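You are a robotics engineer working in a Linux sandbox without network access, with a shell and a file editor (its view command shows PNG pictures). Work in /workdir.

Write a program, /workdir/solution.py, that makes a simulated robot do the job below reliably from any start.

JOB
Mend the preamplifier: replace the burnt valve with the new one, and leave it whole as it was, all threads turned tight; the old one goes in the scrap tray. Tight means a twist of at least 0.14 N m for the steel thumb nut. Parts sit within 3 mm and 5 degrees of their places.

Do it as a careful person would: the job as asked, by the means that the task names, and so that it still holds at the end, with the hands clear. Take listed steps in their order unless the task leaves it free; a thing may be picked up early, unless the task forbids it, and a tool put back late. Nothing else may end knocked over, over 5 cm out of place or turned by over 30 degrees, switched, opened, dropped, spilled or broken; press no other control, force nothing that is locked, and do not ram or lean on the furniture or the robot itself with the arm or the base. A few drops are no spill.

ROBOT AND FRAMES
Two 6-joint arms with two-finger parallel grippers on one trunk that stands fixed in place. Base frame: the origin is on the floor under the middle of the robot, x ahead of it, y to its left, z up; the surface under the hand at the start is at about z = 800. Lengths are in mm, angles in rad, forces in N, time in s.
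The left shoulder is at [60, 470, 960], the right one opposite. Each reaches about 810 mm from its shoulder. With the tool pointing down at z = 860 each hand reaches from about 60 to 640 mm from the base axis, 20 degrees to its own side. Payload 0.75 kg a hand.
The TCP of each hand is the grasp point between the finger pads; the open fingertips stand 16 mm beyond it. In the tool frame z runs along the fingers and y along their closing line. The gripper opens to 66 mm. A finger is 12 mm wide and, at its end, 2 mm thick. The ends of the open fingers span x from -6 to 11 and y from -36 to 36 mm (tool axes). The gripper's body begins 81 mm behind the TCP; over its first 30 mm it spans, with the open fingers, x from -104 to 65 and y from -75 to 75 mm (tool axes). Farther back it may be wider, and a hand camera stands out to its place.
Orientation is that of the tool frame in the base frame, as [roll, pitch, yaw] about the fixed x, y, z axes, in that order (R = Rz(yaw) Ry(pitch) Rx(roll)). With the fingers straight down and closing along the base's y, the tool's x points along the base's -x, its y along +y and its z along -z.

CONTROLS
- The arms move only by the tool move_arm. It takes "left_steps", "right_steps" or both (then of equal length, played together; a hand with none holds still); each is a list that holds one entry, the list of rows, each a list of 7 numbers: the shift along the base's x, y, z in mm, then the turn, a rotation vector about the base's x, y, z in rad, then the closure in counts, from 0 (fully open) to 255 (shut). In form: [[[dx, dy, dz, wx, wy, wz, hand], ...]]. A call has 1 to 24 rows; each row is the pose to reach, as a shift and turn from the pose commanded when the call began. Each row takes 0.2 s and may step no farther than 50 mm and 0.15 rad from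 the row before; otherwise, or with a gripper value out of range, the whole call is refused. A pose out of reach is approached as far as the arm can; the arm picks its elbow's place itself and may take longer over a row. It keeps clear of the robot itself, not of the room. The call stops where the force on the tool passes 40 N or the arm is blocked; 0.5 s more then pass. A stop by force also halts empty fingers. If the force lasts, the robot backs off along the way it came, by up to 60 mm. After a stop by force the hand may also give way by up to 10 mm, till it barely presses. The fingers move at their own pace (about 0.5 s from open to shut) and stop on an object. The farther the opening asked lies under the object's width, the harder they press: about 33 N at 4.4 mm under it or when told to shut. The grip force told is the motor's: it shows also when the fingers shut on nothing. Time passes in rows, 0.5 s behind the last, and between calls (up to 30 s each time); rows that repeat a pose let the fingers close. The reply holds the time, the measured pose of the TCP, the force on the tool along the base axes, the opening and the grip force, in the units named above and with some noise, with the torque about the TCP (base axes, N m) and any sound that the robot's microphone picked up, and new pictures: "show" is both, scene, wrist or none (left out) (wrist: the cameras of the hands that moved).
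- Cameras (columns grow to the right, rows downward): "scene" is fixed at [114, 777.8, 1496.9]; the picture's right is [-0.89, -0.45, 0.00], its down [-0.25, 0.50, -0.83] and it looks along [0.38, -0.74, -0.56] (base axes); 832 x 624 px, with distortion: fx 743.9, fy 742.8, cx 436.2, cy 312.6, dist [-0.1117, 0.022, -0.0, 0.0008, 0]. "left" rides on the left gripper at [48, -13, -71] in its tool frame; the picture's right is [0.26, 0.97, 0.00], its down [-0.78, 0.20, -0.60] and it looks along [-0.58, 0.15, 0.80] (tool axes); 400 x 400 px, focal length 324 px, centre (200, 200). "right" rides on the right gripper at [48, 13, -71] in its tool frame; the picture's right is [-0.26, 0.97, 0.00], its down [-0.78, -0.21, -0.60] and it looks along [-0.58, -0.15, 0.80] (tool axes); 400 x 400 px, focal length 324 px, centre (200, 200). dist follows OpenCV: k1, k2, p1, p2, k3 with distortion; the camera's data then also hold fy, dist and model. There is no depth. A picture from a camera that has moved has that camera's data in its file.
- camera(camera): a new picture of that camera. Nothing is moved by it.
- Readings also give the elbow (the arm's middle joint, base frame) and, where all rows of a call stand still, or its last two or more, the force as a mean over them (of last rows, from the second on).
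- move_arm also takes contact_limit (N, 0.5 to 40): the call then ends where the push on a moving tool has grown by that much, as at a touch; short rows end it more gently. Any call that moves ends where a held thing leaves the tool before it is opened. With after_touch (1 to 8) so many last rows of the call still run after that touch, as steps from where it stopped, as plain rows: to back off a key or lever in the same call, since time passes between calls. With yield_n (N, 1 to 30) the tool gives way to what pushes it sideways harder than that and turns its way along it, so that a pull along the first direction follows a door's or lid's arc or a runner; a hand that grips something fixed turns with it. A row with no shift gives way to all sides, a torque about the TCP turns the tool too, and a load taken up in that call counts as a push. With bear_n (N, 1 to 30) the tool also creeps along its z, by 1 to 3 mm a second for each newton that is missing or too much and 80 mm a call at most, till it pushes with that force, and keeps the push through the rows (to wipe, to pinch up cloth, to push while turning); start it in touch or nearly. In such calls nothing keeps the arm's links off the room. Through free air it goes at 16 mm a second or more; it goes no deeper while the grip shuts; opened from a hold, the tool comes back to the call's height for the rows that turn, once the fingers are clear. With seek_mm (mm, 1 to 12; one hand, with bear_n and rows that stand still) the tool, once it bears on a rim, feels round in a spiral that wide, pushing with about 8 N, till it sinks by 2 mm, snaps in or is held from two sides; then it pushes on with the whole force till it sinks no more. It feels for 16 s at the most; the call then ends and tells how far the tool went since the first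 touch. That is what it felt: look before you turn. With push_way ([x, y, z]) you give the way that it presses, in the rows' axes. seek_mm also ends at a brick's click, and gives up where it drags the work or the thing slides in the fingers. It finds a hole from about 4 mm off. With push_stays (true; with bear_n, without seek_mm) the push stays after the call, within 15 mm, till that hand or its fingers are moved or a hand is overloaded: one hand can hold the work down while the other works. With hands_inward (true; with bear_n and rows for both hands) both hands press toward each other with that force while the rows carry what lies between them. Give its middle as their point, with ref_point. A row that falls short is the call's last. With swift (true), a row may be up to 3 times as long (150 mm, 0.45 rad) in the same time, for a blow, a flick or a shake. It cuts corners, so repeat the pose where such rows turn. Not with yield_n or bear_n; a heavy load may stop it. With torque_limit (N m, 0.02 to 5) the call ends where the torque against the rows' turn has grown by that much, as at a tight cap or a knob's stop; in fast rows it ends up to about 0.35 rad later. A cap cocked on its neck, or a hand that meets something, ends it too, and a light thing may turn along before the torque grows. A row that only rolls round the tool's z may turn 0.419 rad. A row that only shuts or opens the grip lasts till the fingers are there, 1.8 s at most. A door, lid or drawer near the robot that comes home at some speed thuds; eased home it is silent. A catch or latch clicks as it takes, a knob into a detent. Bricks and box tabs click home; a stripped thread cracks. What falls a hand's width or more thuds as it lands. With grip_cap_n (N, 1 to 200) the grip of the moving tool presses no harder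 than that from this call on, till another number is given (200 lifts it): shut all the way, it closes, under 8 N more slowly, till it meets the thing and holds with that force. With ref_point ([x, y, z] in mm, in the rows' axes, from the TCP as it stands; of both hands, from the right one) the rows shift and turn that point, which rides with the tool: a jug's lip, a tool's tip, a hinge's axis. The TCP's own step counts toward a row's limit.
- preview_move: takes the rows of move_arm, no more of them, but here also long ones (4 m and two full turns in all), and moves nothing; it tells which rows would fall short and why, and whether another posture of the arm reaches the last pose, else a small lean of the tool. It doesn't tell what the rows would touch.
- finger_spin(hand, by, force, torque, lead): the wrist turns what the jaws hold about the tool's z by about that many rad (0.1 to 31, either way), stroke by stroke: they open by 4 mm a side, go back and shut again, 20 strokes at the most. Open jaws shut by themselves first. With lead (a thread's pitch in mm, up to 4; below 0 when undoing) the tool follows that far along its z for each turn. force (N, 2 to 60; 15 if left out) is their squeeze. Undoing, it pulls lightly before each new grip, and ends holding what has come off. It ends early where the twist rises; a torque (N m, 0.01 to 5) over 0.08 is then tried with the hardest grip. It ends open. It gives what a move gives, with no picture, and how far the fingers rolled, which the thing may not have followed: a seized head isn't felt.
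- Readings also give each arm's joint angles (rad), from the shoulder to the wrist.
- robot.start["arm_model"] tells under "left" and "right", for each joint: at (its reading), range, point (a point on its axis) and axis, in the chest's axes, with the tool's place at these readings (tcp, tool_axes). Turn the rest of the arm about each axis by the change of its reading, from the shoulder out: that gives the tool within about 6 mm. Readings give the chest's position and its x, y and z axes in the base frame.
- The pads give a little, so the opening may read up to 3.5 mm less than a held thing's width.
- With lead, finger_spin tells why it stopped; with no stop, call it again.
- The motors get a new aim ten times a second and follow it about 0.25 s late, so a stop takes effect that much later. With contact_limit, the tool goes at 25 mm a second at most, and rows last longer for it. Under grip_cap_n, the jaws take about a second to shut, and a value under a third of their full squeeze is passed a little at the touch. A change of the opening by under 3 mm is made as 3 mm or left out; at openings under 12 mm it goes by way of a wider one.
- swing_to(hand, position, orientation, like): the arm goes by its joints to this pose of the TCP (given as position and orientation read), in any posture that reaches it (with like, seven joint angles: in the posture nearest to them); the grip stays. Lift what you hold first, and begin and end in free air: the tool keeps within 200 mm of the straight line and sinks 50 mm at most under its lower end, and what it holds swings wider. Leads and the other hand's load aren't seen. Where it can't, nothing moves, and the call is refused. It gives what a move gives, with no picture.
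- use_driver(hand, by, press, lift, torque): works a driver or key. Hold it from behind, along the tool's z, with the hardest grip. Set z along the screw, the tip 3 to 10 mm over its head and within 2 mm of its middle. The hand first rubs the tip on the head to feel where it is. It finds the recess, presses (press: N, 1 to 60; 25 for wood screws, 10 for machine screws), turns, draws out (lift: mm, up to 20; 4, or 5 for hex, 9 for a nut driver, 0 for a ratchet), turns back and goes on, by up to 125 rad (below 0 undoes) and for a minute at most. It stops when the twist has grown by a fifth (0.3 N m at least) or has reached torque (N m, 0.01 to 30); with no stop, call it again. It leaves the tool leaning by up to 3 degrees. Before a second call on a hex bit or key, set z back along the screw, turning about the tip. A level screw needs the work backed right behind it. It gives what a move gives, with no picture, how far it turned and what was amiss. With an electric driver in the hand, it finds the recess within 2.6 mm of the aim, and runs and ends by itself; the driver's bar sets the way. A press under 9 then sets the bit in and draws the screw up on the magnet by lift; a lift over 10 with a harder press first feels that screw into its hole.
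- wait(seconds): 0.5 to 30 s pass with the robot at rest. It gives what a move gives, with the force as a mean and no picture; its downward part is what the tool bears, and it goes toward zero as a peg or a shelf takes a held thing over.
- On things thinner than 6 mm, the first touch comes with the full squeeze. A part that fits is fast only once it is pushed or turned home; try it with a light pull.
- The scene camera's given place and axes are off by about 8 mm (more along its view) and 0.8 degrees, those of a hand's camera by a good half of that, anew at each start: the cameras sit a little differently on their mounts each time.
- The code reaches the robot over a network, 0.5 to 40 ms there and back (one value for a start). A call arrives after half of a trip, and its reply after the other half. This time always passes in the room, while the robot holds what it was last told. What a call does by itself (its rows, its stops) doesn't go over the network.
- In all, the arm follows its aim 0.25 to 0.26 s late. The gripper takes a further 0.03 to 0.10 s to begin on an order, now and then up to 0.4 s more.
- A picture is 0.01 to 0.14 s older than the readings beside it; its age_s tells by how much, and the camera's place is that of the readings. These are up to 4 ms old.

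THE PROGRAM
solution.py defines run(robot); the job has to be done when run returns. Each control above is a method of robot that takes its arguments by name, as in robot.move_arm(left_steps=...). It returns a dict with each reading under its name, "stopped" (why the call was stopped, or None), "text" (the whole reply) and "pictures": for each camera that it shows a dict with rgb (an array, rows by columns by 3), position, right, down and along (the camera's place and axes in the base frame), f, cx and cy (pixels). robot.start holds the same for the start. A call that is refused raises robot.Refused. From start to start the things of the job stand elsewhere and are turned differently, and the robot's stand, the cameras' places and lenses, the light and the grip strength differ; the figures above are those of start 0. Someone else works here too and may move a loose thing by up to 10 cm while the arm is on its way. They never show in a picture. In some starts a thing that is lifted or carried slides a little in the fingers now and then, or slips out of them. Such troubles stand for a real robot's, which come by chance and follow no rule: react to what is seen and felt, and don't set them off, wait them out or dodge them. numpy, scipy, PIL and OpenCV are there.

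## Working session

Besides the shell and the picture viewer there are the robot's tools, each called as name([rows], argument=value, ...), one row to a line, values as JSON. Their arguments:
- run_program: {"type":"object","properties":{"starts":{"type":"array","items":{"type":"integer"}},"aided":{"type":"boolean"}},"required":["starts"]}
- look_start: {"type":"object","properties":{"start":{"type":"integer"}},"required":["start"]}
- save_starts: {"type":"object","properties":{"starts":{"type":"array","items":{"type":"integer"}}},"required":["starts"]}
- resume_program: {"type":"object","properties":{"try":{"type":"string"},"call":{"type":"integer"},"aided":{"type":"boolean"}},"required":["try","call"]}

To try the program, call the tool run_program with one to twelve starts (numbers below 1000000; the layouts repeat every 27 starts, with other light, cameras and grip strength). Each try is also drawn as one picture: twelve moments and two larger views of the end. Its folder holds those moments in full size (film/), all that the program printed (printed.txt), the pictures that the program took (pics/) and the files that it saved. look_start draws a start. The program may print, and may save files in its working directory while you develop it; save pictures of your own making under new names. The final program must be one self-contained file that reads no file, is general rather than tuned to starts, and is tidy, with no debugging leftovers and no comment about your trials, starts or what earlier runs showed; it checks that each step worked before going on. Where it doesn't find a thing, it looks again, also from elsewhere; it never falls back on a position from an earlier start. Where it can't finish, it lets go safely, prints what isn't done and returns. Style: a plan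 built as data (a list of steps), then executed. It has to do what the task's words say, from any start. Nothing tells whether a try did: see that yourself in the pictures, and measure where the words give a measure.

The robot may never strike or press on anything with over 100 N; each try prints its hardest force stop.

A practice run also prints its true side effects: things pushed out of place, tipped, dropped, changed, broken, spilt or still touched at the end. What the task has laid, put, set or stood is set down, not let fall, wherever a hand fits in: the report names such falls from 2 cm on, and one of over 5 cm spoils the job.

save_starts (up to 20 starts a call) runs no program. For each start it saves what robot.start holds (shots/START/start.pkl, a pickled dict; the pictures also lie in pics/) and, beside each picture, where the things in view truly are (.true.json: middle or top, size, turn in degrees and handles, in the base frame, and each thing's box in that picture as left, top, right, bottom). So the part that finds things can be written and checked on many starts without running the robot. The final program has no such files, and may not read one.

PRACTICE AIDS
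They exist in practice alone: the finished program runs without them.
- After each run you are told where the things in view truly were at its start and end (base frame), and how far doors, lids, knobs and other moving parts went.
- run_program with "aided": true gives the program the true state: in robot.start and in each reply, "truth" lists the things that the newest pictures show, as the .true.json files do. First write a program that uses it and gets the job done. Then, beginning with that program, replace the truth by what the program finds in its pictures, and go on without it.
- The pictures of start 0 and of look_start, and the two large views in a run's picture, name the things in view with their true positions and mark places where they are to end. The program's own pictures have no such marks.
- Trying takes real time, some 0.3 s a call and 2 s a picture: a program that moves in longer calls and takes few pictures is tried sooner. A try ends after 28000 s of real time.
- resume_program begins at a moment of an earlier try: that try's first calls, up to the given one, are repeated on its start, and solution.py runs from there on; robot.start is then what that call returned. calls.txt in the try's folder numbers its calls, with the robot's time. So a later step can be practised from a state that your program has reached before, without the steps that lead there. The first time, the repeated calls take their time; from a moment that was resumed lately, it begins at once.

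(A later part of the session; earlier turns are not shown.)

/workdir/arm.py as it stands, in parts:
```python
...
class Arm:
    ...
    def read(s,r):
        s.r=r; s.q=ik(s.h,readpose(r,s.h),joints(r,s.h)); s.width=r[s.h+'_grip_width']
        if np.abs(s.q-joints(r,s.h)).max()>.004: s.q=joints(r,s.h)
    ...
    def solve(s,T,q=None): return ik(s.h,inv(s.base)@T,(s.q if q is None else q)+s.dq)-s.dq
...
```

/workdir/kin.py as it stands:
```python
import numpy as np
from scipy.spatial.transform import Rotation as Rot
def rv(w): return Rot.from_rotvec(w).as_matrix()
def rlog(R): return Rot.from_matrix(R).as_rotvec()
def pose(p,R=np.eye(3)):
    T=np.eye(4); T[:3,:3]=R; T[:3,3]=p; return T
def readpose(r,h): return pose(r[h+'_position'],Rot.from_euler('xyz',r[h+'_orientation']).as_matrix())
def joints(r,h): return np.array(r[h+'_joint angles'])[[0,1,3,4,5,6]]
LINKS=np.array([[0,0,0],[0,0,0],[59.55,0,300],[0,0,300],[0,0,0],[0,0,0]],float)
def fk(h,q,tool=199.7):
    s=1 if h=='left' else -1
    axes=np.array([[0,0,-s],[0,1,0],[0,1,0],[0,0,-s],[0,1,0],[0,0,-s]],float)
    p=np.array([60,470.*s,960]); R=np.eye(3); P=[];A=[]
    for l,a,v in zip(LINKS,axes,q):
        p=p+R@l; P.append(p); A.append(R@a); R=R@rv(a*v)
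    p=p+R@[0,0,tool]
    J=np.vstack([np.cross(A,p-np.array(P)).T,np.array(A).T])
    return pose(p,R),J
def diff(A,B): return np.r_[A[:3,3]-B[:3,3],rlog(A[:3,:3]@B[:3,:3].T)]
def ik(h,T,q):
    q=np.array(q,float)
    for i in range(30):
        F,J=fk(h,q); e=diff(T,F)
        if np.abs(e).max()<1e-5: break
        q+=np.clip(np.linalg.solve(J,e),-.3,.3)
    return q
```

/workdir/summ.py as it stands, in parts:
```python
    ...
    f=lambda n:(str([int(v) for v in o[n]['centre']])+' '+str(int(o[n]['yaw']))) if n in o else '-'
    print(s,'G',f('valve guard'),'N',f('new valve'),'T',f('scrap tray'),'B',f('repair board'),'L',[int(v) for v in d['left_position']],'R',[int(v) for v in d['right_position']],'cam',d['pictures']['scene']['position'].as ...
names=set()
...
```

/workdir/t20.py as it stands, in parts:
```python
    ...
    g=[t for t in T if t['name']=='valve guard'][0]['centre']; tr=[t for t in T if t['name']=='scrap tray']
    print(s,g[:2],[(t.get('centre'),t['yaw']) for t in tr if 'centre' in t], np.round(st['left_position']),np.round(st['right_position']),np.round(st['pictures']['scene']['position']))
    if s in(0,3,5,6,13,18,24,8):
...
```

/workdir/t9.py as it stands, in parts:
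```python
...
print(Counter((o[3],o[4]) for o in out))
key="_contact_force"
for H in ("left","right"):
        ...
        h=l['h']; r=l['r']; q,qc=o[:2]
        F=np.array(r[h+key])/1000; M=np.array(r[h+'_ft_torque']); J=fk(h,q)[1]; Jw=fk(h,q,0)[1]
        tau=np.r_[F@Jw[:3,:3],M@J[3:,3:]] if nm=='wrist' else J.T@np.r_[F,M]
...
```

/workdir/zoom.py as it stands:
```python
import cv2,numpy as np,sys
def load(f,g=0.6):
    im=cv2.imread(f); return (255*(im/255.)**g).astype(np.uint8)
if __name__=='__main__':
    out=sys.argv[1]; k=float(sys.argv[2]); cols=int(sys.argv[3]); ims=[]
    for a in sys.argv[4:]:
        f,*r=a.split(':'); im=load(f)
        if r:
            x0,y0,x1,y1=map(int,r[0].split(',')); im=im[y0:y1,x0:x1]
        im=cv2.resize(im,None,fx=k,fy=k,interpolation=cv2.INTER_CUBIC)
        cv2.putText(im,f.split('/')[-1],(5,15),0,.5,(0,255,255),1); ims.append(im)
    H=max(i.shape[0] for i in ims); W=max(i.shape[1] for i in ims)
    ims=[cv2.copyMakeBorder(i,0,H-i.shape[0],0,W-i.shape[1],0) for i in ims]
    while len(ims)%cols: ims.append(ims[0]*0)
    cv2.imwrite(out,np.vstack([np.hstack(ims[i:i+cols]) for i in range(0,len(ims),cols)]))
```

```bash
mkdir -p /workdir/src && cd /workdir/src && cat > 10_geometry.py <<'E'
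"""Mend the preamplifier: change its burnt valve and put every part back.

Places are given in the amplifier's frame: the origin is on the floor under the
middle socket, x runs from the front panel to the back, y to the left, z up (mm).
Each arm learns where it is in that frame from the edges that its camera sees.
"""
from dataclasses import dataclass

import cv2
import numpy as np
from numpy.linalg import inv, norm, solve
from scipy.spatial.transform import Rotation

PLAN = [
    ("find_work", "amplifier"),
    ("take_off", "left nut"),
    ("take_off", "right nut"),
    ("take_off", "guard"),
    ("take_off", "can"),
    ("scrap", "burnt valve"),
    ("put_on", "new valve"),
    ("put_on", "can"),
    ("put_on", "guard"),
    ("put_on", "left nut"),
    ("put_on", "right nut"),
    ("inspect", "amplifier"),
]
ATTEMPTS = 6
DEG = np.pi / 180


class Mishap(Exception):
    """A step did not work out; it is begun anew from what can be seen."""


# ---------------------------------------------------------------- poses

def turned(vector):
    return Rotation.from_rotvec(vector).as_matrix()


def pose(position=(0, 0, 0), rotation=np.eye(3)):
    frame = np.eye(4)
    frame[:3, :3], frame[:3, 3] = rotation, position
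    return frame


def upright(x=0, y=0, z=0, yaw=0):
    return pose((x, y, z), turned((0, 0, yaw)))


def raised(frame, by):
    return pose((0, 0, by)) @ frame


def nudged(frame, step):
    """The frame shifted by step[:3] and turned on the spot by step[3:]."""
    return pose(frame[:3, 3] + step[:3], turned(step[3:]) @ frame[:3, :3])


def between(to, start):
    """The step that nudges `start` onto `to`."""
    turn = Rotation.from_matrix(to[:3, :3] @ start[:3, :3].T).as_rotvec()
    return np.r_[to[:3, 3] - start[:3, 3], turn]


def about(point, turn):
    rotation = turned(turn)
    return pose(point - rotation @ point, rotation)


def moved(frame, points):
    return np.asarray(points) @ frame[:3, :3].T + frame[:3, 3]


def unit(vectors):
    return vectors / np.maximum(norm(vectors, axis=-1, keepdims=True), 1e-9)


def heading(vector):
    return np.arctan2(vector[1], vector[0])


def slopes(function, size, step=1e-5):
    """The Jacobian of a function at zero."""
    origin = function(np.zeros(size))
    return np.stack([(function(step * way) - origin) / step for way in np.eye(size)], -1)


def spread(*sigmas):
    return np.diag(np.concatenate([np.atleast_1d(sigma) for sigma in sigmas]) ** 2.0)


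E
cat > 20_shapes.py <<'E'
# ---------------------------------------------------------------- shapes

BOARD = 815.0
ANY = np.zeros(3)
BLUER = np.array([-1, 0, 1]) / np.sqrt(2)
LIGHTER = np.ones(3) / np.sqrt(3)


class Shape:
    """Edges to look for, and upright boxes and cylinders that hide or obstruct."""

    def __init__(self):
        self.edges = np.zeros((0, 9))       # point, direction, change of colour across it
        self.boxes = np.zeros((0, 6))       # low corner, high corner
        self.cylinders = np.zeros((0, 6))   # x, y, radius, bottom, top, points on each flank

    def add(self, points, ways, change):
        rows = np.hstack(np.broadcast_arrays(points, ways, change))
        self.edges = np.vstack([self.edges, rows])

    def line(self, start, end, count, change=ANY):
        start, end = np.array(start, float), np.array(end, float)
        parts = (np.arange(count)[:, None] + 0.5) / count
        self.add(start + parts * (end - start), unit(end - start), change)

    def ring(self, x, y, z, radius, count=40, change=ANY):
        angles = np.arange(count) * 2 * np.pi / count
        out = np.c_[np.cos(angles), np.sin(angles), 0 * angles]
        self.add((x, y, z) + radius * out, np.cross((0, 0, 1), out), change)

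    def box(self, xs, ys, zs):
        self.boxes = np.vstack([self.boxes, np.sort([xs, ys, zs]).T.ravel()])

    def cylinder(self, x, y, radius, bottom, top, flank=0):
        self.cylinders = np.vstack([self.cylinders, (x, y, radius, bottom, top, flank)])

    def include(self, other, frame):
        """Add another shape that stands square to this one."""
        self.add(moved(frame, other.edges[:, :3]), other.edges[:, 3:6] @ frame[:3, :3].T, other.edges[:, 6:])
        for box in other.boxes:
            self.box(*moved(frame, box.reshape(2, 3)).T)
        for x, y, radius, bottom, top, flank in other.cylinders:
            x, y, z = moved(frame, (x, y, 0))
            self.cylinder(x, y, radius, bottom + z, top + z, flank)
        return self

    def edges_from(self, eye):
        """The edges, with the flanks of the cylinders as seen from the eye."""
        flanks = Shape()
        for x, y, radius, bottom, top, count in self.cylinders[self.cylinders[:, 5] > 0]:
            way = eye[:2] - (x, y)
            half = np.arccos(min(1, radius / max(norm(way), 1e-6)))
            for angle in (heading(way) - half, heading(way) + half):
                spot = (x + radius * np.cos(angle), y + radius * np.sin(angle))
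                flanks.line((*spot, bottom), (*spot, top), int(count))
        return np.vstack([self.edges, flanks.edges])

    def hides(self, points, eye, slack=0.25):
        """Which points have a solid between them and the eye."""
        start, ray = points[:, None], (eye - points)[:, None] + 1e-9
        near = (self.boxes[:, :3] + slack - start) / ray
        far = (self.boxes[:, 3:] - slack - start) / ray
        enter, leave = np.minimum(near, far).max(-1), np.maximum(near, far).min(-1)
        hidden = (np.maximum(enter, 0) < np.minimum(leave, 1)).any(1)
        offset = start[..., :2] - self.cylinders[:, :2]
        a, b = (ray[..., :2] ** 2).sum(-1), (offset * ray[..., :2]).sum(-1)
        c = (offset ** 2).sum(-1) - (self.cylinders[:, 2] - slack) ** 2
        root = np.sqrt(np.maximum(b * b - a * c, 0))
        near = (self.cylinders[:, 3] + slack - start[..., 2]) / ray[..., 2]
        far = (self.cylinders[:, 4] - slack - start[..., 2]) / ray[..., 2]
        enter = np.maximum((-b - root) / a, np.minimum(near, far))
        leave = np.minimum((-b + root) / a, np.maximum(near, far))
        return hidden | (np.maximum(enter, 0) < np.minimum(leave, 1)).any(1)

    def gaps(self, points):
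        """For each solid, how near the points come to it or to the space under it."""
        flat, z = points[:, None, :2], points[:, None, 2]
        beside = np.maximum(self.boxes[:, :2] - flat, flat - self.boxes[:, 3:5])
        aside = np.hstack([norm(np.maximum(beside, 0), axis=-1),
                           norm(flat - self.cylinders[:, :2], axis=-1) - self.cylinders[:, 2]])
        above = z - np.r_[self.boxes[:, 5], self.cylinders[:, 4]]
        return np.hypot(np.maximum(aside, 0), np.maximum(above, 0)).min(0)


def chassis_shape():
    shape, plate, cheek = Shape(), 859.4, 860.5
    shape.box((-44, 105), (-110, 110), (BOARD, plate))
    shape.line((-44, 110, plate), (-44, -110, plate), 90, BLUER)
    shape.line((105, -110, plate), (105, 110, plate), 70, BLUER)
    shape.box((61, 102), (-42, 42), (plate, 909))                       # transformer
    shape.cylinder(0, 0, 11.65, plate, 866.7)                           # socket
    shape.ring(0, 0, 866.7, 11.65)
    shape.ring(0, 0, 866.7, 6.45, 30)
    for side in (-1, 1):
        inner, outer = 110 * side, 119.8 * side
        shape.box((-46, 106.5), (inner, outer), (BOARD, cheek))         # wooden cheek
        shape.line((-44, inner, cheek), (105, inner, cheek), 60, -side * BLUER)
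        shape.line((-46, outer, cheek), (106.5, outer, cheek), 60)
        shape.line((-46, outer, BOARD), (106.5, outer, BOARD), 30)
        for x, y in ((-46, inner), (-46, outer), (106.5, outer)):
            shape.line((x, y, BOARD + 3), (x, y, cheek - 2), 14)
        shape.box((-57, -44), (66 * side, 86 * side), (829, 849))       # knob
        shape.cylinder(80.5, 78 * side, 13.3, plate, 901.8)             # capacitor
        shape.ring(80.5, 78 * side, 901.8, 13.3, 32)
        shape.cylinder(0, 90 * side, 4.6, plate, 940, 20)               # post and its stud
        shape.cylinder(0, 90 * side, 2.5, 940, 953)
        for radius, top in ((10.7, 922), (8, 929), (4, 933)):           # tall valve
            shape.cylinder(0, 50 * side, radius, plate, top)
    return shape


def guard_shape():
    shape, top = Shape(), 16.8
    for side in (-1, 1):
        shape.box((75 * side, 105 * side), (-25.9, 25.9), (top - 1.5, top))
        shape.box((-75, 75), (23 * side, 26 * side), (0.5, top))
        shape.line((105 * side, -25.9, top), (105 * side, 25.9, top), 20)
        shape.line((75 * side, -23, top), (75 * side, 23, top), 16)
        shape.line((-105, 25.9 * side, top), (105, 25.9 * side, top), 64)
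        shape.line((-75, 26 * side, 0.5), (75, 26 * side, 0.5), 50)
    for x in 13.2 * np.arange(-5, 6):
        shape.box((x - 3, x + 3), (-23, 23), (15.5, 17))
        for side in (-3, 3):
            shape.line((x + side, -23, 17), (x + side, 23, 17), 8)
    return shape


def nut_shape():
    shape = Shape()
    shape.cylinder(0, 0, 11, 0, 14, 6)
    shape.ring(0, 0, 14, 11)
    shape.ring(0, 0, 0, 11)
    shape.ring(0, 0, 14, 2.5, 12)
    return shape


def can_shape():
    shape = Shape()
    shape.cylinder(0, 0, 14.2, 0, 60, 16)
    shape.ring(0, 0, 60, 14.2)
    shape.ring(0, 0, 60, 5.9, 20)
    shape.ring(0, 0, 0, 14.2)
    return shape


def valve_shape():
    shape = Shape()
    shape.cylinder(0, 0, 9.6, 6.5, 44.3, 12)
    shape.cylinder(0, 0, 4, 44.3, 53)
    shape.ring(0, 0, 44.3, 9.6)
    shape.ring(0, 0, 6.5, 9.6, 30)
    return shape


def holder_shape():
    shape = Shape()
    shape.cylinder(0, 0, 19.9, 0, 12)
    shape.ring(0, 0, 12, 19.9, 60)
    shape.ring(0, 0, 0, 19.9, 60)
    return shape


def tray_shape():
    shape = Shape()
    for side in (-1, 1):
        shape.box((52 * side, 55 * side), (-42.5, 42.5), (0, 26))
        shape.box((-55, 55), (39.5 * side, 42.5 * side), (0, 26))
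    return shape


def leaflet_shape():
    shape = Shape()
    shape.box((0, 150), (-215, 215), (0, 250))
    return shape


@dataclass
class Kind:
    """What the hand has to know of a part; heights count from its foot."""
    shape: Shape
    fixing: str     # "thread", "plug" or "rest"
    height: float
    pinch: float    # height at which the pads take it
    width: float    # the gripper's reading when it holds the part
    opening: float  # the gripper's opening on the way to and from it
    draw: float     # how far it has to move straight up to get clear of its seat
    round: bool = True


NUT = Kind(nut_shape(), "thread", 14, 10, 20.2, 34, 13)
GUARD = Kind(guard_shape(), "rest", 17, 12, 51.2, 66, 14, round=False)
CAN = Kind(can_shape(), "plug", 60, 46, 27.1, 44, 55)
VALVE = Kind(valve_shape(), "plug", 53, 34, 19.1, 34, 7)


@dataclass
class Thing:
    name: str
    shape: Shape
    place: np.ndarray
    state: str = "loose"        # or "mounted", "held", "scrapped"
    kind: Kind = None
    seat: np.ndarray = None     # where a part belongs


def things_of_the_job():
    def part(name, kind, seat):
        return Thing(name, kind.shape, seat, "mounted", kind, seat)

    socket = upright(0, 0, 862)
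    things = [
        Thing("amplifier", chassis_shape(), upright(), "mounted"),
        part("left nut", NUT, upright(0, 90, 942)),
        part("right nut", NUT, upright(0, -90, 942)),
        part("guard", GUARD, upright(0, 0, 925, -np.pi / 2)),
        part("can", CAN, upright(0, 0, 861)),
        part("burnt valve", VALVE, socket),
        Thing("new valve", VALVE.shape, upright(-80, -210, BOARD + 5), "loose", VALVE, socket),
        Thing("holder", holder_shape(), upright(-80, -210, BOARD)),
        Thing("leaflet", leaflet_shape(), upright(143, 165, BOARD)),
    ]
    return {thing.name: thing for thing in things}


E
cat > 30_vision.py <<'E'
# ---------------------------------------------------------------- seeing

def sample(image, pixels):
    grid = (pixels.reshape(len(pixels), -1, 2) - 0.5).astype(np.float32)
    return cv2.remap(image, grid, None, cv2.INTER_LINEAR).reshape(*pixels.shape[:-1], -1)


class View:
    """A picture, its colour gradients and a mask of what the hand hides in it."""

    def __init__(self, picture):
        rgb = np.asarray(picture["rgb"], np.float32)
        self.size = np.array(rgb.shape[1::-1])
        self.focal, self.centre = picture["f"], np.array([picture["cx"], picture["cy"]])
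        u, _, vt = np.linalg.svd(np.array([picture[axis] for axis in ("right", "down", "along")]).T)
        self.told = pose(picture["position"], u @ vt)
        self.tone = np.log(cv2.GaussianBlur(rgb, (0, 0), 0.9) + 25)
        self.gradients = [cv2.Sobel(self.tone, cv2.CV_32F, *way, scale=1 / 8) for way in ((1, 0), (0, 1))]
        self.hidden = np.zeros(rgb.shape[:2], np.uint8)

    def project(self, camera, points):
        local = moved(inv(camera), points)
        return local[..., :2] / np.maximum(local[..., 2:], 1) * self.focal + self.centre

    def on_plane(self, camera, pixels, z):
        """Where the rays through these pixels meet the level plane at height z."""
        rays = np.c_[(pixels - self.centre) / self.focal, np.ones(len(pixels))] @ camera[:3, :3].T
        return camera[:3, 3] + rays * ((z - camera[2, 3]) / np.minimum(rays[:, 2:], -0.05))

    def hide(self, camera, points, margin=5):
        outline = cv2.convexHull(np.clip(self.project(camera, points), -3000, 3000).astype(np.int32))
        cv2.fillConvexPoly(self.hidden, outline, 1)
        cv2.polylines(self.hidden, [outline], True, 1, 2 * margin)

    def shows(self, pixels, border=3):
        inside = ((pixels > border) & (pixels < self.size - border)).all(-1)
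        index = np.clip(pixels, 0, self.size - 1).astype(int)
        return inside & (self.hidden[index[..., 1], index[..., 0]] == 0)

    def contrast(self, pixels, normals, changes):
        """How clearly an edge with that normal and change of colour runs through each pixel."""
        gx, gy = (sample(gradient, pixels) for gradient in self.gradients)
        nx, ny = normals[..., :1], normals[..., 1:]
        across, along = gx * nx + gy * ny, gy * nx - gx * ny
        strength = np.where(changes.any(-1), (across * changes).sum(-1), norm(across, axis=-1))
        return np.maximum(strength - 0.7 * norm(along, axis=-1), 0)


class Outline:
    """The edges of a shape that a camera can see, as they should lie in its picture."""

    def __init__(self, view, shape, camera):
        edges = shape.edges_from(camera[:3, 3])
        depth = moved(inv(camera), edges[:, :3])[:, 2]
        pixels = view.project(camera, edges[:, :3])
        ways = view.project(camera, edges[:, :3] + edges[:, 3:6]) - pixels
        seen = (depth > 10) & view.shows(pixels) & (norm(ways, axis=1) * depth / view.focal > 0.15)
        seen[seen] = ~shape.hides(edges[seen, :3], camera[:3, 3])
        self.view, self.camera, self.count = view, camera, int(seen.sum())
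        self.points, self.pixels, self.changes = edges[seen, :3], pixels[seen], edges[seen, 6:]
        self.ways = unit(ways[seen])
        self.normals = self.ways[:, ::-1] * (1, -1)

    def offsets(self, reach):
        """How far across each edge the picture has one, and how clear that one is (0 to 1)."""
        steps = np.arange(-reach - 1, reach + 1.01, 0.5)
        normals, changes = self.normals[:, None], self.changes[:, None]
        pixels = self.pixels[:, None] + steps[:, None] * normals
        profile = np.mean([self.view.contrast(pixels + aside * self.ways[:, None], normals, changes)
                           for aside in (-1.2, 0, 1.2)], 0) * self.view.shows(pixels, 1)
        middle = profile[:, 1:-1]
        peaks = (middle >= profile[:, :-2]) & (middle > profile[:, 2:]) & (middle > 0.025)
        merit = peaks * np.sqrt(np.minimum(middle, 0.3)) * np.exp(-0.5 * (steps[1:-1] / (0.6 * reach)) ** 2)
        rows, best = np.arange(self.count), merit.argmax(1)
        before, peak, after = (profile[rows, best + k] for k in range(3))
        offsets = steps[best + 1] + 0.25 * (before - after) / np.minimum(before - 2 * peak + after, -1e-9)
        found = merit[rows, best] > 0
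        return np.where(found, offsets, 0), found * np.minimum(peak / 0.08, 1)

    def sensitivity(self):
        """How the edges move across themselves when the camera is nudged."""
        return slopes(lambda step: (self.view.project(nudged(self.camera, step), self.points)
                                    * self.normals).sum(1), 6)

    def best_shifts(self, span):
        """Shifts of the whole outline in the picture, those that meet most edges first."""
        steps = np.arange(-span, span + 1, 2.0)
        shifts = np.stack(np.meshgrid(steps, steps), -1).reshape(-1, 2)
        some = slice(None, None, max(1, self.count // 300))
        met = self.view.contrast(self.pixels[some, None] + shifts, self.normals[some, None], self.changes[some, None])
        score = np.minimum(met, 0.1).mean(0).reshape(len(steps), -1).astype(np.float32)
        return shifts[summits(cv2.GaussianBlur(score, (0, 0), 0.7), 3)]


def summits(score, size):
    """Flat indices of the local maxima of a map, the highest first."""
    index = np.flatnonzero(score == cv2.dilate(score, np.ones((size, size))))
    return index[np.argsort(-score.ravel()[index])]


@dataclass
class Fit:
    frame: np.ndarray
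    information: np.ndarray = None
    support: float = 0.0    # share of the expected edges that the picture shows
    count: int = 0

    @property
    def merit(self):
        return self.support * self.count ** 0.25


def align(outlines, guess, prior, reaches, start):
    """Move the camera till the outlines that it should see lie on the pictures' edges."""
    fit = Fit(start)
    for reach in reaches:
        seen = [outline for outline in outlines(fit.frame) if outline.count >= 8]
        if not seen:
            return Fit(guess)
        offsets, weights = np.hstack([outline.offsets(reach) for outline in seen])
        slope = np.vstack([outline.sensitivity() for outline in seen])
        step, astray = np.zeros(6), between(fit.frame, guess)
        for _ in range(5):
            trust = 0.25 * weights / (1 + ((offsets - slope @ step) / (0.25 * reach)) ** 2) ** 2
            information = slope.T @ (trust[:, None] * slope)
            step = solve(information + prior, slope.T @ (trust * offsets) - prior @ astray)
        support = np.mean(weights * (np.abs(offsets - slope @ step) < 1))
        fit = Fit(nudged(fit.frame, step), information, support, len(offsets))
    return fit


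def fit_camera(view, shape, guess, prior, span, rolls=(0,)):
    """The camera's pose in the shape's frame, sought up to `span` pixels from the guess."""
    fits = [Fit(guess)]
    reaches = (8, 6, 5, 4, 3, 2, 2) if span > 20 else (5, 4, 3, 2, 2)
    for roll in rolls:
        camera = nudged(guess, np.r_[0, 0, 0, guess[:3, 2] * roll])
        outline = Outline(view, shape, camera)
        if outline.count < 20:
            continue
        for right, down in outline.best_shifts(span)[:2 if span > 10 else 1]:
            start = nudged(camera, np.r_[0, 0, 0, camera[:3, :3] @ (down, -right, 0) * 0.85 / view.focal])
            fits.append(align(lambda at: [Outline(view, shape, at)], guess, prior, reaches, start))
    return max(fits, key=lambda fit: fit.merit)


def fit_thing(view, shape, camera, guess, sigmas, span):
    """A thing's pose near the guess, which may be off by the sigmas in the thing's own axes."""
    eye = inv(guess) @ camera
    lever = np.eye(6)
    lever[:3, 3:] = -np.cross(np.eye(3), eye[:3, 3])
    fit = fit_camera(view, shape, eye, inv(lever @ spread(sigmas) @ lever.T), span)
    return Fit(camera @ inv(fit.frame), None, fit.support, fit.count)


def blue_patches(view, camera):
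    """Places that would put the amplifier's blue top plate where the picture is blue."""
    xs, ys = np.arange(100, 800, 10.0), np.arange(-500, 600, 10.0)
    plane = np.stack(np.broadcast_arrays(xs[:, None], ys, 859.0), -1)
    pixels = view.project(camera, plane)
    tone = sample(view.tone, pixels)
    blueness = tone[..., 2] - tone[..., 0]
    seen = view.shows(pixels)
    blue = (seen * np.where(blueness - np.median(blueness[seen]) > 0.35, 1, -0.3)).astype(np.float32)
    pattern = np.full((25, 29), -0.5, np.float32)
    pattern[8:, 3:-3] = 0.2
    pattern[8:12, 3:-3] = 1
    score = cv2.filter2D(blue, -1, pattern, borderType=cv2.BORDER_CONSTANT)
    return [upright(*plane.reshape(-1, 3)[index, :2]) for index in summits(score, 7)[:4]]


def red_tray(view, camera):
    """The place of the largest red patch, and whether it has the tray's outline; or None."""
    red = (view.tone[..., 0] - view.tone[..., 1:].max(-1) > 0.42) & (view.hidden == 0)
    red = cv2.morphologyEx(red.astype(np.uint8), cv2.MORPH_OPEN, np.ones((3, 3)))
    patches = []
    for contour in cv2.findContours(red, cv2.RETR_EXTERNAL, cv2.CHAIN_APPROX_NONE)[0]:
        rim = view.on_plane(camera, contour[:, 0] + 0.5, BOARD + 22)[:, :2].astype(np.float32)
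        (x, y), sides, angle = cv2.minAreaRect(rim)
        if 1500 < cv2.contourArea(rim) < 16000 and np.hypot(x, y) < 550:
            whole = np.abs(np.sort(sides) - (89, 114)).max() < 13
            yaw = (angle + 90 * (sides[0] < sides[1])) * DEG
            patches.append((whole, cv2.contourArea(rim), upright(x, y, BOARD, yaw)))
    if not patches:
        return None, False
    whole, _, place = max(patches, key=lambda patch: patch[:2])
    return place, whole


E
cat > 40_arm.py <<'E'
# ---------------------------------------------------------------- the hand and the arm

UPPER_ARM, FOREARM, WRIST = np.array([59.55, 0, 300]), 300.0, 199.7
REACH = 594.0   # shoulder to wrist; farther out the force readings are useless
JOINT_RANGE = np.array([[-165, -98, 5, -100, 8, -168], [165, 68, 170, 100, 120, 168]]) * DEG
COMPLIANCE = np.array([5, 5.3, 5.3, 20, 12, 100]) / 1000    # rad per N m
DOWNWARD = pose(rotation=np.diag([-1.0, 1, -1]))
# The middle of the pads, with its z on the line from the wrist through it.
PINCH = pose((2.8, 0, 9), turned((0, 2.8 / (WRIST + 9), 0)))


def finger(opening, side, lengths):
    """Corners of a finger, in the tool frame, at these lengths from its tip."""
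    return np.array([(x, side * (opening / 2 + y), 16 - length) for length in lengths
                     for x in (8.2 + 0.2 * length, -1.4 - 0.36 * length)
                     for y in (0.05 + 0.1 * length, 2.05 + 0.45 * length)])


def hand_points(opening):
    """Points on the fingers, the gripper's body and the camera, in the tool frame."""
    fingers = np.vstack([finger(opening, side, range(0, 61, 5)) for side in (-1, 1)])
    body = [(x, y, -81) for x in np.linspace(-104, 65, 8) for y in np.linspace(-75, 75, 7)]
    camera = [(x, y, -58) for x in (35, 50, 65) for y in np.linspace(-36, 36, 7)]
    return np.vstack([fingers, (fingers[2::4] + fingers[1::4]) / 2, body, camera])


def finger_outline(view, mount, opening):
    shape = Shape()
    for side in (-1, 1):
        corners = finger(opening, side, (0, 42))
        hull = cv2.convexHull(view.project(mount, corners).astype(np.float32), returnPoints=False).ravel()
        for a, b in zip(hull, np.roll(hull, -1)):
            if min(a, b) < 4:
                shape.line(corners[a], corners[b], int(norm(corners[a] - corners[b])) + 4, LIGHTER)
    return Outline(view, shape, mount)


class Arm:
    """One arm: where its hand truly is, and how to get it somewhere despite its soft joints."""

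    def __init__(self, robot, side):
        self.robot, self.side, self.sign = robot, side, 1 if side == "left" else -1
        self.shoulder = np.array(robot.start["chest position"]) + (60, 470 * self.sign, 0)
        self.base = np.eye(4)           # the robot's frame in the amplifier's
        self.offsets = np.zeros(6)      # true joint angles less their readings
        self.read(robot.start)
        self.mount = inv(self.told) @ View(robot.start["pictures"][side]).told
        # Covariance of the joint offsets, the camera's mount and the base.
        self.doubt = spread(np.array([1.5, 1.2, 1.5, 3, 3, 2.5]) * DEG, [0.7] * 3, [0.2 * DEG] * 3,
                            15, 15, 4, np.array([0.4, 0.4, 2]) * DEG)
        self.last_look = self.joints
        self.aim, self.samples = self.felt_aim(), 1
        self.opening = 66.0
        self.held, self.hold = None, None

    # Kinematics, in the robot's frame.

    def forward(self, joints):
        """The tool's pose and its Jacobian."""
        axes = np.array([(0, 0, -self.sign), (0, 1, 0), (0, 1, 0)] * 2, float)
        axes[5] = axes[0]
        links = {2: UPPER_ARM, 3: (0, 0, FOREARM)}
        point, rotation, points, ways = self.shoulder, np.eye(3), [], []
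        for index, (axis, angle) in enumerate(zip(axes, joints)):
            point = point + rotation @ links.get(index, (0, 0, 0))
            points.append(point)
            ways.append(rotation @ axis)
            rotation = rotation @ turned(axis * angle)
        point = point + rotation[:, 2] * WRIST
        return pose(point, rotation), np.hstack([np.cross(ways, point - np.array(points)), ways]).T

    def inverse(self, tool):
        wrist = moved(tool, (0, 0, -WRIST)) - self.shoulder
        upper, span = norm(UPPER_ARM), norm(wrist)
        slant = np.arctan2(norm(wrist[:2]), wrist[2])
        lift = slant - np.arccos(min(1, (upper ** 2 + span ** 2 - FOREARM ** 2) / (2 * upper * span)))
        lift -= np.arctan2(UPPER_ARM[0], UPPER_ARM[2])
        fore = slant + np.arccos(min(1, (FOREARM ** 2 + span ** 2 - upper ** 2) / (2 * FOREARM * span)))
        rest = (turned((0, 0, heading(wrist))) @ turned((0, fore, 0))).T @ tool[:3, :3]
        return np.array([-self.sign * heading(wrist), lift, fore - lift, -self.sign * heading(rest[:, 2]),
                         np.arccos(np.clip(rest[2, 2], -1, 1)), -self.sign * np.arctan2(rest[2, 1], -rest[2, 0])])

    # The same in the amplifier's frame, with the errors that the camera has shown.

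    def tool(self, joints=None):
        return self.base @ self.forward((self.joints if joints is None else joints) + self.offsets)[0]

    def camera(self):
        return self.tool() @ self.mount

    def joints_for(self, tool):
        return self.inverse(inv(self.base) @ tool) - self.offsets

    def bearing(self, point):
        return heading(point - moved(self.base, self.shoulder))

    def reaches(self, tool):
        wrist = moved(inv(self.base) @ tool, (0, 0, -WRIST))
        joints = self.joints_for(tool)
        return (norm(wrist - self.shoulder) < self.span() - 3
                and (JOINT_RANGE[0] < joints).all() and (joints < JOINT_RANGE[1]).all())

    def span(self):
        """The true distance from shoulder to wrist at which the readings tell REACH."""
        return REACH - 60 * self.offsets[2]

    def within_reach(self, tool, pivot=None):
        """The pose, leant about the pivot towards the shoulder as far as the arm needs."""
        pivot = (tool @ PINCH)[:3, 3] if pivot is None else pivot
        wrist, shoulder = moved(tool, (0, 0, -WRIST)) - pivot, moved(self.base, self.shoulder) - pivot
        a, b = norm(wrist), norm(shoulder)
        allowed = np.arccos(np.clip((a * a + b * b - self.span() ** 2) / (2 * a * b), -1, 1))
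        lean = max(0, np.arccos(wrist @ shoulder / (a * b)) - allowed)
        return about(pivot, unit(np.cross(wrist, shoulder)) * lean) @ tool

    # Readings.

    def read(self, reply):
        self.reply = reply
        self.width, self.force, self.torque, position, angles, joints = (
            np.array(reply[f"{self.side}_{name}"]) for name in
            ("grip_width", "contact_force", "ft_torque", "position", "orientation", "joint angles"))
        self.told = pose(position, Rotation.from_euler("xyz", angles).as_matrix())
        joints = np.delete(joints, 2)
        tool, slope = self.forward(joints)
        weighted = slope.T * np.repeat([1 / 0.08 ** 2, 1 / 5e-4 ** 2], 3)
        self.joints = joints + solve(weighted @ slope + np.eye(6) / 5e-4 ** 2, weighted @ between(self.told, tool))

    def heard(self, *sounds):
        lines = [line for line in self.reply["text"].splitlines() if line.startswith("heard")]
        return any(sound in line for line in lines for sound in sounds)

    @staticmethod
    def sag_and_play(joints):
        """How far the joints hang beyond their aim, and by how much friction can hold them off that."""
        radius = (UPPER_ARM[0] * np.cos(joints[1]) + UPPER_ARM[2] * np.sin(joints[1])
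                  + FOREARM * np.sin(joints[1] + joints[2]))
        return np.array([[0, 0.038 * radius, 8.5, 0, 0, 0], [2, 0.027 * radius, 7, 3, 3, 2]]) / 1000

    def load(self):
        """The joint torques that the force and torque readings stand for."""
        tool, slope = self.forward(self.joints)
        at_wrist = slope[:3, :3] - np.cross(slope[3:, :3].T, tool[:3, 2] * WRIST).T
        return np.r_[self.force @ at_wrist / 1000, self.torque @ slope[3:, 3:]]

    def felt_aim(self):
        return self.joints - self.sag_and_play(self.joints)[0] - COMPLIANCE * self.load()

    def twist(self):
        """The torque with which the held thing resists a clockwise turn."""
        return float(-self.torque @ self.told[:3, 2])

    # Moving.

    def send(self, aims, opening=None, **options):
        """Give the motors these aims in turn; returns why the move was stopped, if it was."""
        self.opening = self.opening if opening is None else opening
        closure = float(np.clip(255 * (1 - self.opening / 66), 0, 255))
        path, last = [], self.aim
        for aim in aims:
            step = between(self.forward(aim)[0], self.forward(last)[0])
            count = int(max(norm(step[:3]) / 45, norm(step[3:]) / (0.4 if options.get("swift") else 0.14))) + 1
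            path += list(np.linspace(last, aim, count + 1)[1:])
            last = aim
        for first in range(0, len(path), 24):
            start = self.forward(self.aim)[0]
            rows = [[*map(float, between(self.forward(aim)[0], start)), closure] for aim in path[first:first + 24]]
            self.read(self.robot.move_arm(**{f"{self.side}_steps": [rows]}, **options))
            self.aim = path[first + len(rows) - 1]
            if self.reply["stopped"]:
                self.aim, self.samples = self.felt_aim(), 1
                return self.reply["stopped"]
        return None

    def move(self, aims, opening=None):
        stopped = self.send(aims, opening)
        if stopped:
            raise Mishap(stopped)

    def follow(self, path, opening=None):
        """Go through these joint angles, aiming ahead by what sag and friction take away."""
        sag, play = self.sag_and_play(self.joints)
        lead, at, aims = np.clip((self.aim + sag - self.joints) / play, -1.3, 1.3), self.joints, []
        for joints in path:
            going = np.abs(joints - at) > 4e-4
            lead, at = np.where(going, np.sign(joints - at), lead), np.where(going, joints, at)
            sag, play = self.sag_and_play(joints)
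            aims.append(at - sag + lead * play)
        self.move(aims + aims[-1:], opening)
        if np.abs(self.load()).max() < 5:
            self.samples += 1
            self.aim = self.aim + max(0.15, 1 / self.samples) * (self.felt_aim() - self.aim)

    def line(self, start, end):
        """Joint angles along a straight line between two poses, with a soft start and stop."""
        first, last = (self.joints_for(self.within_reach(tool)) for tool in (start, end))
        points = [(tool @ PINCH)[:3, 3] for tool in (start, end)]
        turn = max(np.abs(last - first)[[0, 5]].max(), norm(between(self.tool(last), self.tool(first))[3:]))
        count = int(1.5 * max(norm(points[1] - points[0]) / 30, turn / 0.13)) + 2
        level = norm(between(end, start)[3:]) < 0.3
        path = []
        for part in np.arange(1, count + 1) / count:
            part = part * part * (3 - 2 * part)
            tool = nudged(start, between(end, start) * part) if level else self.tool(first + (last - first) * part)
            shift = points[0] + (points[1] - points[0]) * part - (tool @ PINCH)[:3, 3]
            path.append(self.joints_for(self.within_reach(pose(shift) @ tool)))
        return path

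    def go(self, tool, opening=None):
        self.follow(self.line(self.tool(), tool), opening)

    def trim(self, tool, point=PINCH, tolerance=0.5, tries=5):
        """Take out what is left between a point on the hand and its goal."""
        weights = np.array([1, 1, 0.4, 40, 40, 40])
        for _ in range(tries):
            error = between(tool @ point, self.tool() @ point) * weights
            if norm(error[:3]) < tolerance and norm(error[3:]) < tolerance:
                return
            slope = slopes(lambda step: between(self.tool(self.joints + step) @ point, self.tool() @ point), 6)
            slope *= weights[:, None]
            step = solve(slope.T @ slope + spread(20, 60, 40, 10, 10, 5), slope.T @ error)
            sag, play = self.sag_and_play(self.joints)
            lead = np.clip((self.aim + sag - self.joints) / play, -1, 1) * np.sign(step)
            slack = np.maximum(0.8 - lead, 0) * np.sign(step) * play
            needed = np.abs(step) > 5e-4
            self.move([self.aim + needed * (slack + step * part) for part in (0.5, 1, 1)])

    def slack_aim(self):
        """The aim with which the arm stays where it is and presses on nothing."""
        aim = self.aim.copy()
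        aim[1:3] = (self.joints - self.sag_and_play(self.joints)[0])[1:3]
        return aim

    def relax(self):
        self.move([self.slack_aim()] * 2)

    def pull(self, slack, force):
        """Pull straight up with that force, starting from a slack aim; below 0 it pushes down."""
        lever = self.forward(self.joints + self.offsets)[1][2] / 1000
        goal = slack + COMPLIANCE * lever * force
        self.move([(self.aim + goal) / 2, goal])

    def grip(self, opening):
        self.move([self.aim], opening)

    def roll(self, angle, opening, **options):
        """Turn about the pinch with the wrist alone, anticlockwise from above; may be stopped."""
        start = self.forward(self.joints)[0] @ PINCH
        aims = [self.aim] if opening != self.opening else []
        for part in np.linspace(0, 1, int(abs(angle) / 0.36) + 2)[1:]:
            change = self.inverse(start @ upright(yaw=-angle * part) @ inv(PINCH)) - self.joints
            change[5] = (change[5] - self.sign * angle * part + np.pi) % (2 * np.pi) - np.pi + self.sign * angle * part
            aims.append(self.aim + change * (0, 0, 0, 1.3, 1.3, 1))
        return self.send(aims, opening, swift=True, **options)

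    def recentre(self, point):
        """Shift the wrist so that the pinch comes nearer to the point."""
        def pinch(step):
            return (self.tool(self.joints + np.r_[step, 0, 0, 0]) @ PINCH)[:3, 3]

        error = point - pinch(np.zeros(3))
        self.move([self.aim + np.r_[0.7 * solve(slopes(pinch, 3), error), 0, 0, 0]])
        return error

    # Looking.

    def picture(self, fingers_hidden=True):
        self.read(self.robot.camera(camera=self.side))
        view = View(self.reply["pictures"][self.side])
        for side in (-1, 1) if fingers_hidden else ():
            links = [(x, side * (self.width / 2 + y), z) for x, z in ((34, -34), (-24, -50)) for y in (5, 32)]
            view.hide(self.mount, np.vstack([finger(self.width, side, (0, 52)), links]))
        return view

    def fit_mount(self):
        """Find how the camera sits on the hand from the fingers' outlines."""
        shots = []
        for opening in (24, 44, 66):
            self.grip(opening)
            shots.append((self.picture(fingers_hidden=False), float(self.width)))
        fit = align(lambda mount: [finger_outline(view, mount, width) for view, width in shots], self.mount,
                    inv(spread([4] * 3, [0.006] * 3)), (30, 20, 12, 8, 5, 3, 2, 2), self.mount)
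        if fit.support < 0.5:
            raise Mishap(f"the {self.side} camera does not show the fingers clearly")
        self.mount = fit.frame

    def corrected(self, change):
        centre = np.array([0, 0, 900.0])
        return (self.offsets + change[:6], nudged(self.mount, change[6:12]),
                pose(change[12:15]) @ about(centre, change[15:]) @ self.base)

    def loosen(self, shift, turn):
        """Allow for the amplifier having slid or turned by about that much."""
        self.doubt = self.doubt + spread([0] * 12, shift, shift, 0, 0, 0, turn)

    def sight(self, view, shape, wide=False):
        """Correct the arm's errors by a view of the amplifier (a Kalman update); returns the fit."""
        camera = self.camera()

        def camera_error(change):
            offsets, mount, base = self.corrected(change)
            return between(base @ self.forward(self.joints + offsets)[0] @ mount, camera)

        slope = slopes(camera_error, 18)
        travelled = min(np.abs(self.joints - self.last_look).sum(), 2) + 0.03
        doubt = self.doubt + travelled * spread([0.1 * DEG] * 6, [0] * 6, [0.4] * 3, [0.02 * DEG] * 3)
        expected = slope @ doubt @ slope.T + spread([0.15] * 3, [0.05 * DEG] * 3)
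        prior = inv(4 * expected)
        fit = fit_camera(view, shape, camera, prior, *((44, (-0.06, 0, 0.06)) if wide else (10,)))
        if fit.support > SURE:
            gain = doubt @ slope.T @ inv(np.eye(6) + fit.information @ expected)
            change = gain @ (fit.information + prior) @ between(fit.frame, camera)
            self.offsets, self.mount, self.base = self.corrected(change)
            self.doubt, self.last_look = doubt - gain @ fit.information @ slope @ doubt, self.joints
        return fit


E
sed -i 's/^def sample(image, pixels):/SURE = 0.45     # share of a shape'"'"'s edges that a picture must show\n\n\ndef sample(image, pixels):/' 30_vision.py
cd .. && cat > build.sh <<'E'
#!/bin/bash
cd /workdir && cat src/[0-9]*.py > mend.py && python3 -m py_compile mend.py
E
chmod +x build.sh && ./build.sh && cat > t21.py <<'E'
from mend import *
import pickle,json,time,sys
import kin
np.set_printoptions(precision=1,suppress=True,linewidth=200)
class R: pass
for s in (map(int,sys.argv[1:]) if sys.argv[1:] else range(27)):
    r=R(); r.start=pickle.load(open(f'shots/{s}/start.pkl','rb'))
    T=json.load(open(f'shots/{s}/pics/000_scene.true.json'))['things']; g=[t for t in T if t['name']=='valve guard'][0]['centre']
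    a=Arm(r,'left'); assert np.abs(a.inverse(a.forward(a.joints)[0])-a.joints).max()<1e-6
    b=Arm(r,'right'); assert np.abs(b.inverse(b.forward(b.joints)[0])-b.joints).max()<1e-6
    t0=time.time(); v=View(r.start['pictures']['left'])
    f=align(lambda m:[finger_outline(v,m,66)],a.mount,inv(spread([4]*3,[.006]*3)),(30,20,12,8,5,3,2,2),a.mount); a.mount=f.frame
    for side in(-1,1): v.hide(a.mount,np.vstack([finger(66,side,(0,52)),[(x, side * (33 + y), z) for x, z in ((34, -34), (-24, -50)) for y in (5, 32)]]))
    th=things_of_the_job(); S=Shape()
    for t in th.values():
        if t.state=='mounted': S.include(t.shape,t.place)
    out=[]
    for c in blue_patches(v,a.camera()):
        b=Arm(r,'left'); b.mount=a.mount; b.base=inv(c); fit=b.sight(v,S,True); out.append((c[:2,3]-g[:2],round(fit.support,2),fit.count))
        if fit.support>.5: break
    print(s,round(f.support,2),out,inv(b.base)[:2,3]-g[:2],round(time.time()-t0,1))
E
python3 t21.py
```

```text
0 0.45 [(array([ 10., -25.]), np.float64(0.83), 471)] [  0.1 -11.6] 0.7
1 0.65 [(array([20., 15.]), np.float64(0.82), 585)] [3.3 6.3] 0.7
2 0.58 [(array([  0., -15.]), np.float64(0.85), 777)] [ 5.2 -4.4] 0.7
3 0.7 [(array([-30., -35.]), np.float64(0.78), 503)] [-8.7 -6.4] 0.6
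4 0.64 [(array([0., 5.]), np.float64(0.81), 524)] [4.6 5.6] 0.7
5 0.83 [(array([ 10., -15.]), np.float64(0.86), 605)] [ 5.5 -3.6] 0.7
6 0.92 [(array([10., 15.]), np.float64(0.87), 624)] [6.5 1.4] 0.8
7 0.9 [(array([20.,  5.]), np.float64(0.87), 699)] [ 2.3 -0.6] 0.7
8 0.77 [(array([  0., -25.]), np.float64(0.81), 586)] [-3.6 -5.7] 0.7
9 0.38 [(array([-10., -25.]), np.float64(0.83), 610)] [-2.2 -4.5] 0.7
10 0.86 [(array([ 50., 335.]), np.float64(0.26), 74), (array([230., -85.]), np.float64(0.44), 512), (array([  50., -135.]), np.float64(0.31), 389), (array([220.,  65.]), np.float64(0.28), 847)] [220.  65.] 2.0
11 0.8 [(array([20., -5.]), np.float64(0.77), 628)] [ 4.9 -2.4] 0.6
12 0.88 [(array([10., -5.]), np.float64(0.87), 571)] [ 1.7 -3.3] 0.7
13 0.9 [(array([10., -5.]), np.float64(0.78), 414)] [ 5.9 -0.3] 0.5
14 0.6 [(array([10., -5.]), np.float64(0.81), 524)] [ 1.4 -6.2] 0.7
15 0.91 [(array([-10.,  -5.]), np.float64(0.84), 694)] [-2.   0.5] 0.7
16 0.68 [(array([ 0., 15.]), np.float64(0.84), 709)] [1.9 8.5] 0.7
17 0.92 [(array([ 0., 35.]), np.float64(0.76), 765)] [ 1.3 13.1] 0.8
18 0.67 [(array([ 10., -25.]), np.float64(0.86), 553)] [-10.6  -7.1] 0.7
19 0.92 [(array([-10., -15.]), np.float64(0.88), 691)] [-5.7 -1.3] 0.7
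20 0.89 [(array([-20.,  15.]), np.float64(0.86), 731)] [-2.4  5.7] 0.7
21 0.65 [(array([  0., -15.]), np.float64(0.66), 582)] [-9.2 -1. ] 0.7
22 0.66 [(array([10., 15.]), np.float64(0.86), 786)] [3.  7.2] 0.8
23 0.88 [(array([ 10., -15.]), np.float64(0.81), 511)] [-2.4 -5.5] 0.7
24 0.98 [(array([10., 25.]), np.float64(0.76), 1050)] [6.7 9.2] 0.8
25 0.71 [(array([ 10., -25.]), np.float64(0.88), 600)] [-1.  -9.5] 0.7
26 0.87 [(array([ 10., -25.]), np.float64(0.83), 556)] [-1.7 -7.6] 0.6
```

```bash
cd /workdir && python3 zoom.py v/a.png 0.9 3 shots/10/pics/000_left.png shots/9/pics/000_left.png shots/0/pics/000_left.png && python3 - <<'E'
import cv2,numpy as np
for s in (10,9,0,3):
    im=cv2.imread(f'/workdir/shots/{s}/pics/000_left.png').astype(np.float32); t=np.log(im+25); b=t[...,0]-t[...,2]
    print(s,np.percentile(b,[5,25,50,75,90,97]).round(2))
E
```

```text
10 [-0.47 -0.26 -0.17 -0.07  0.04  0.24]
9 [-0.62 -0.36 -0.28 -0.09 -0.04  0.26]
0 [-0.57 -0.34 -0.28 -0.14 -0.06  0.17]
3 [-0.66 -0.45 -0.37 -0.17 -0.1   0.19]
```

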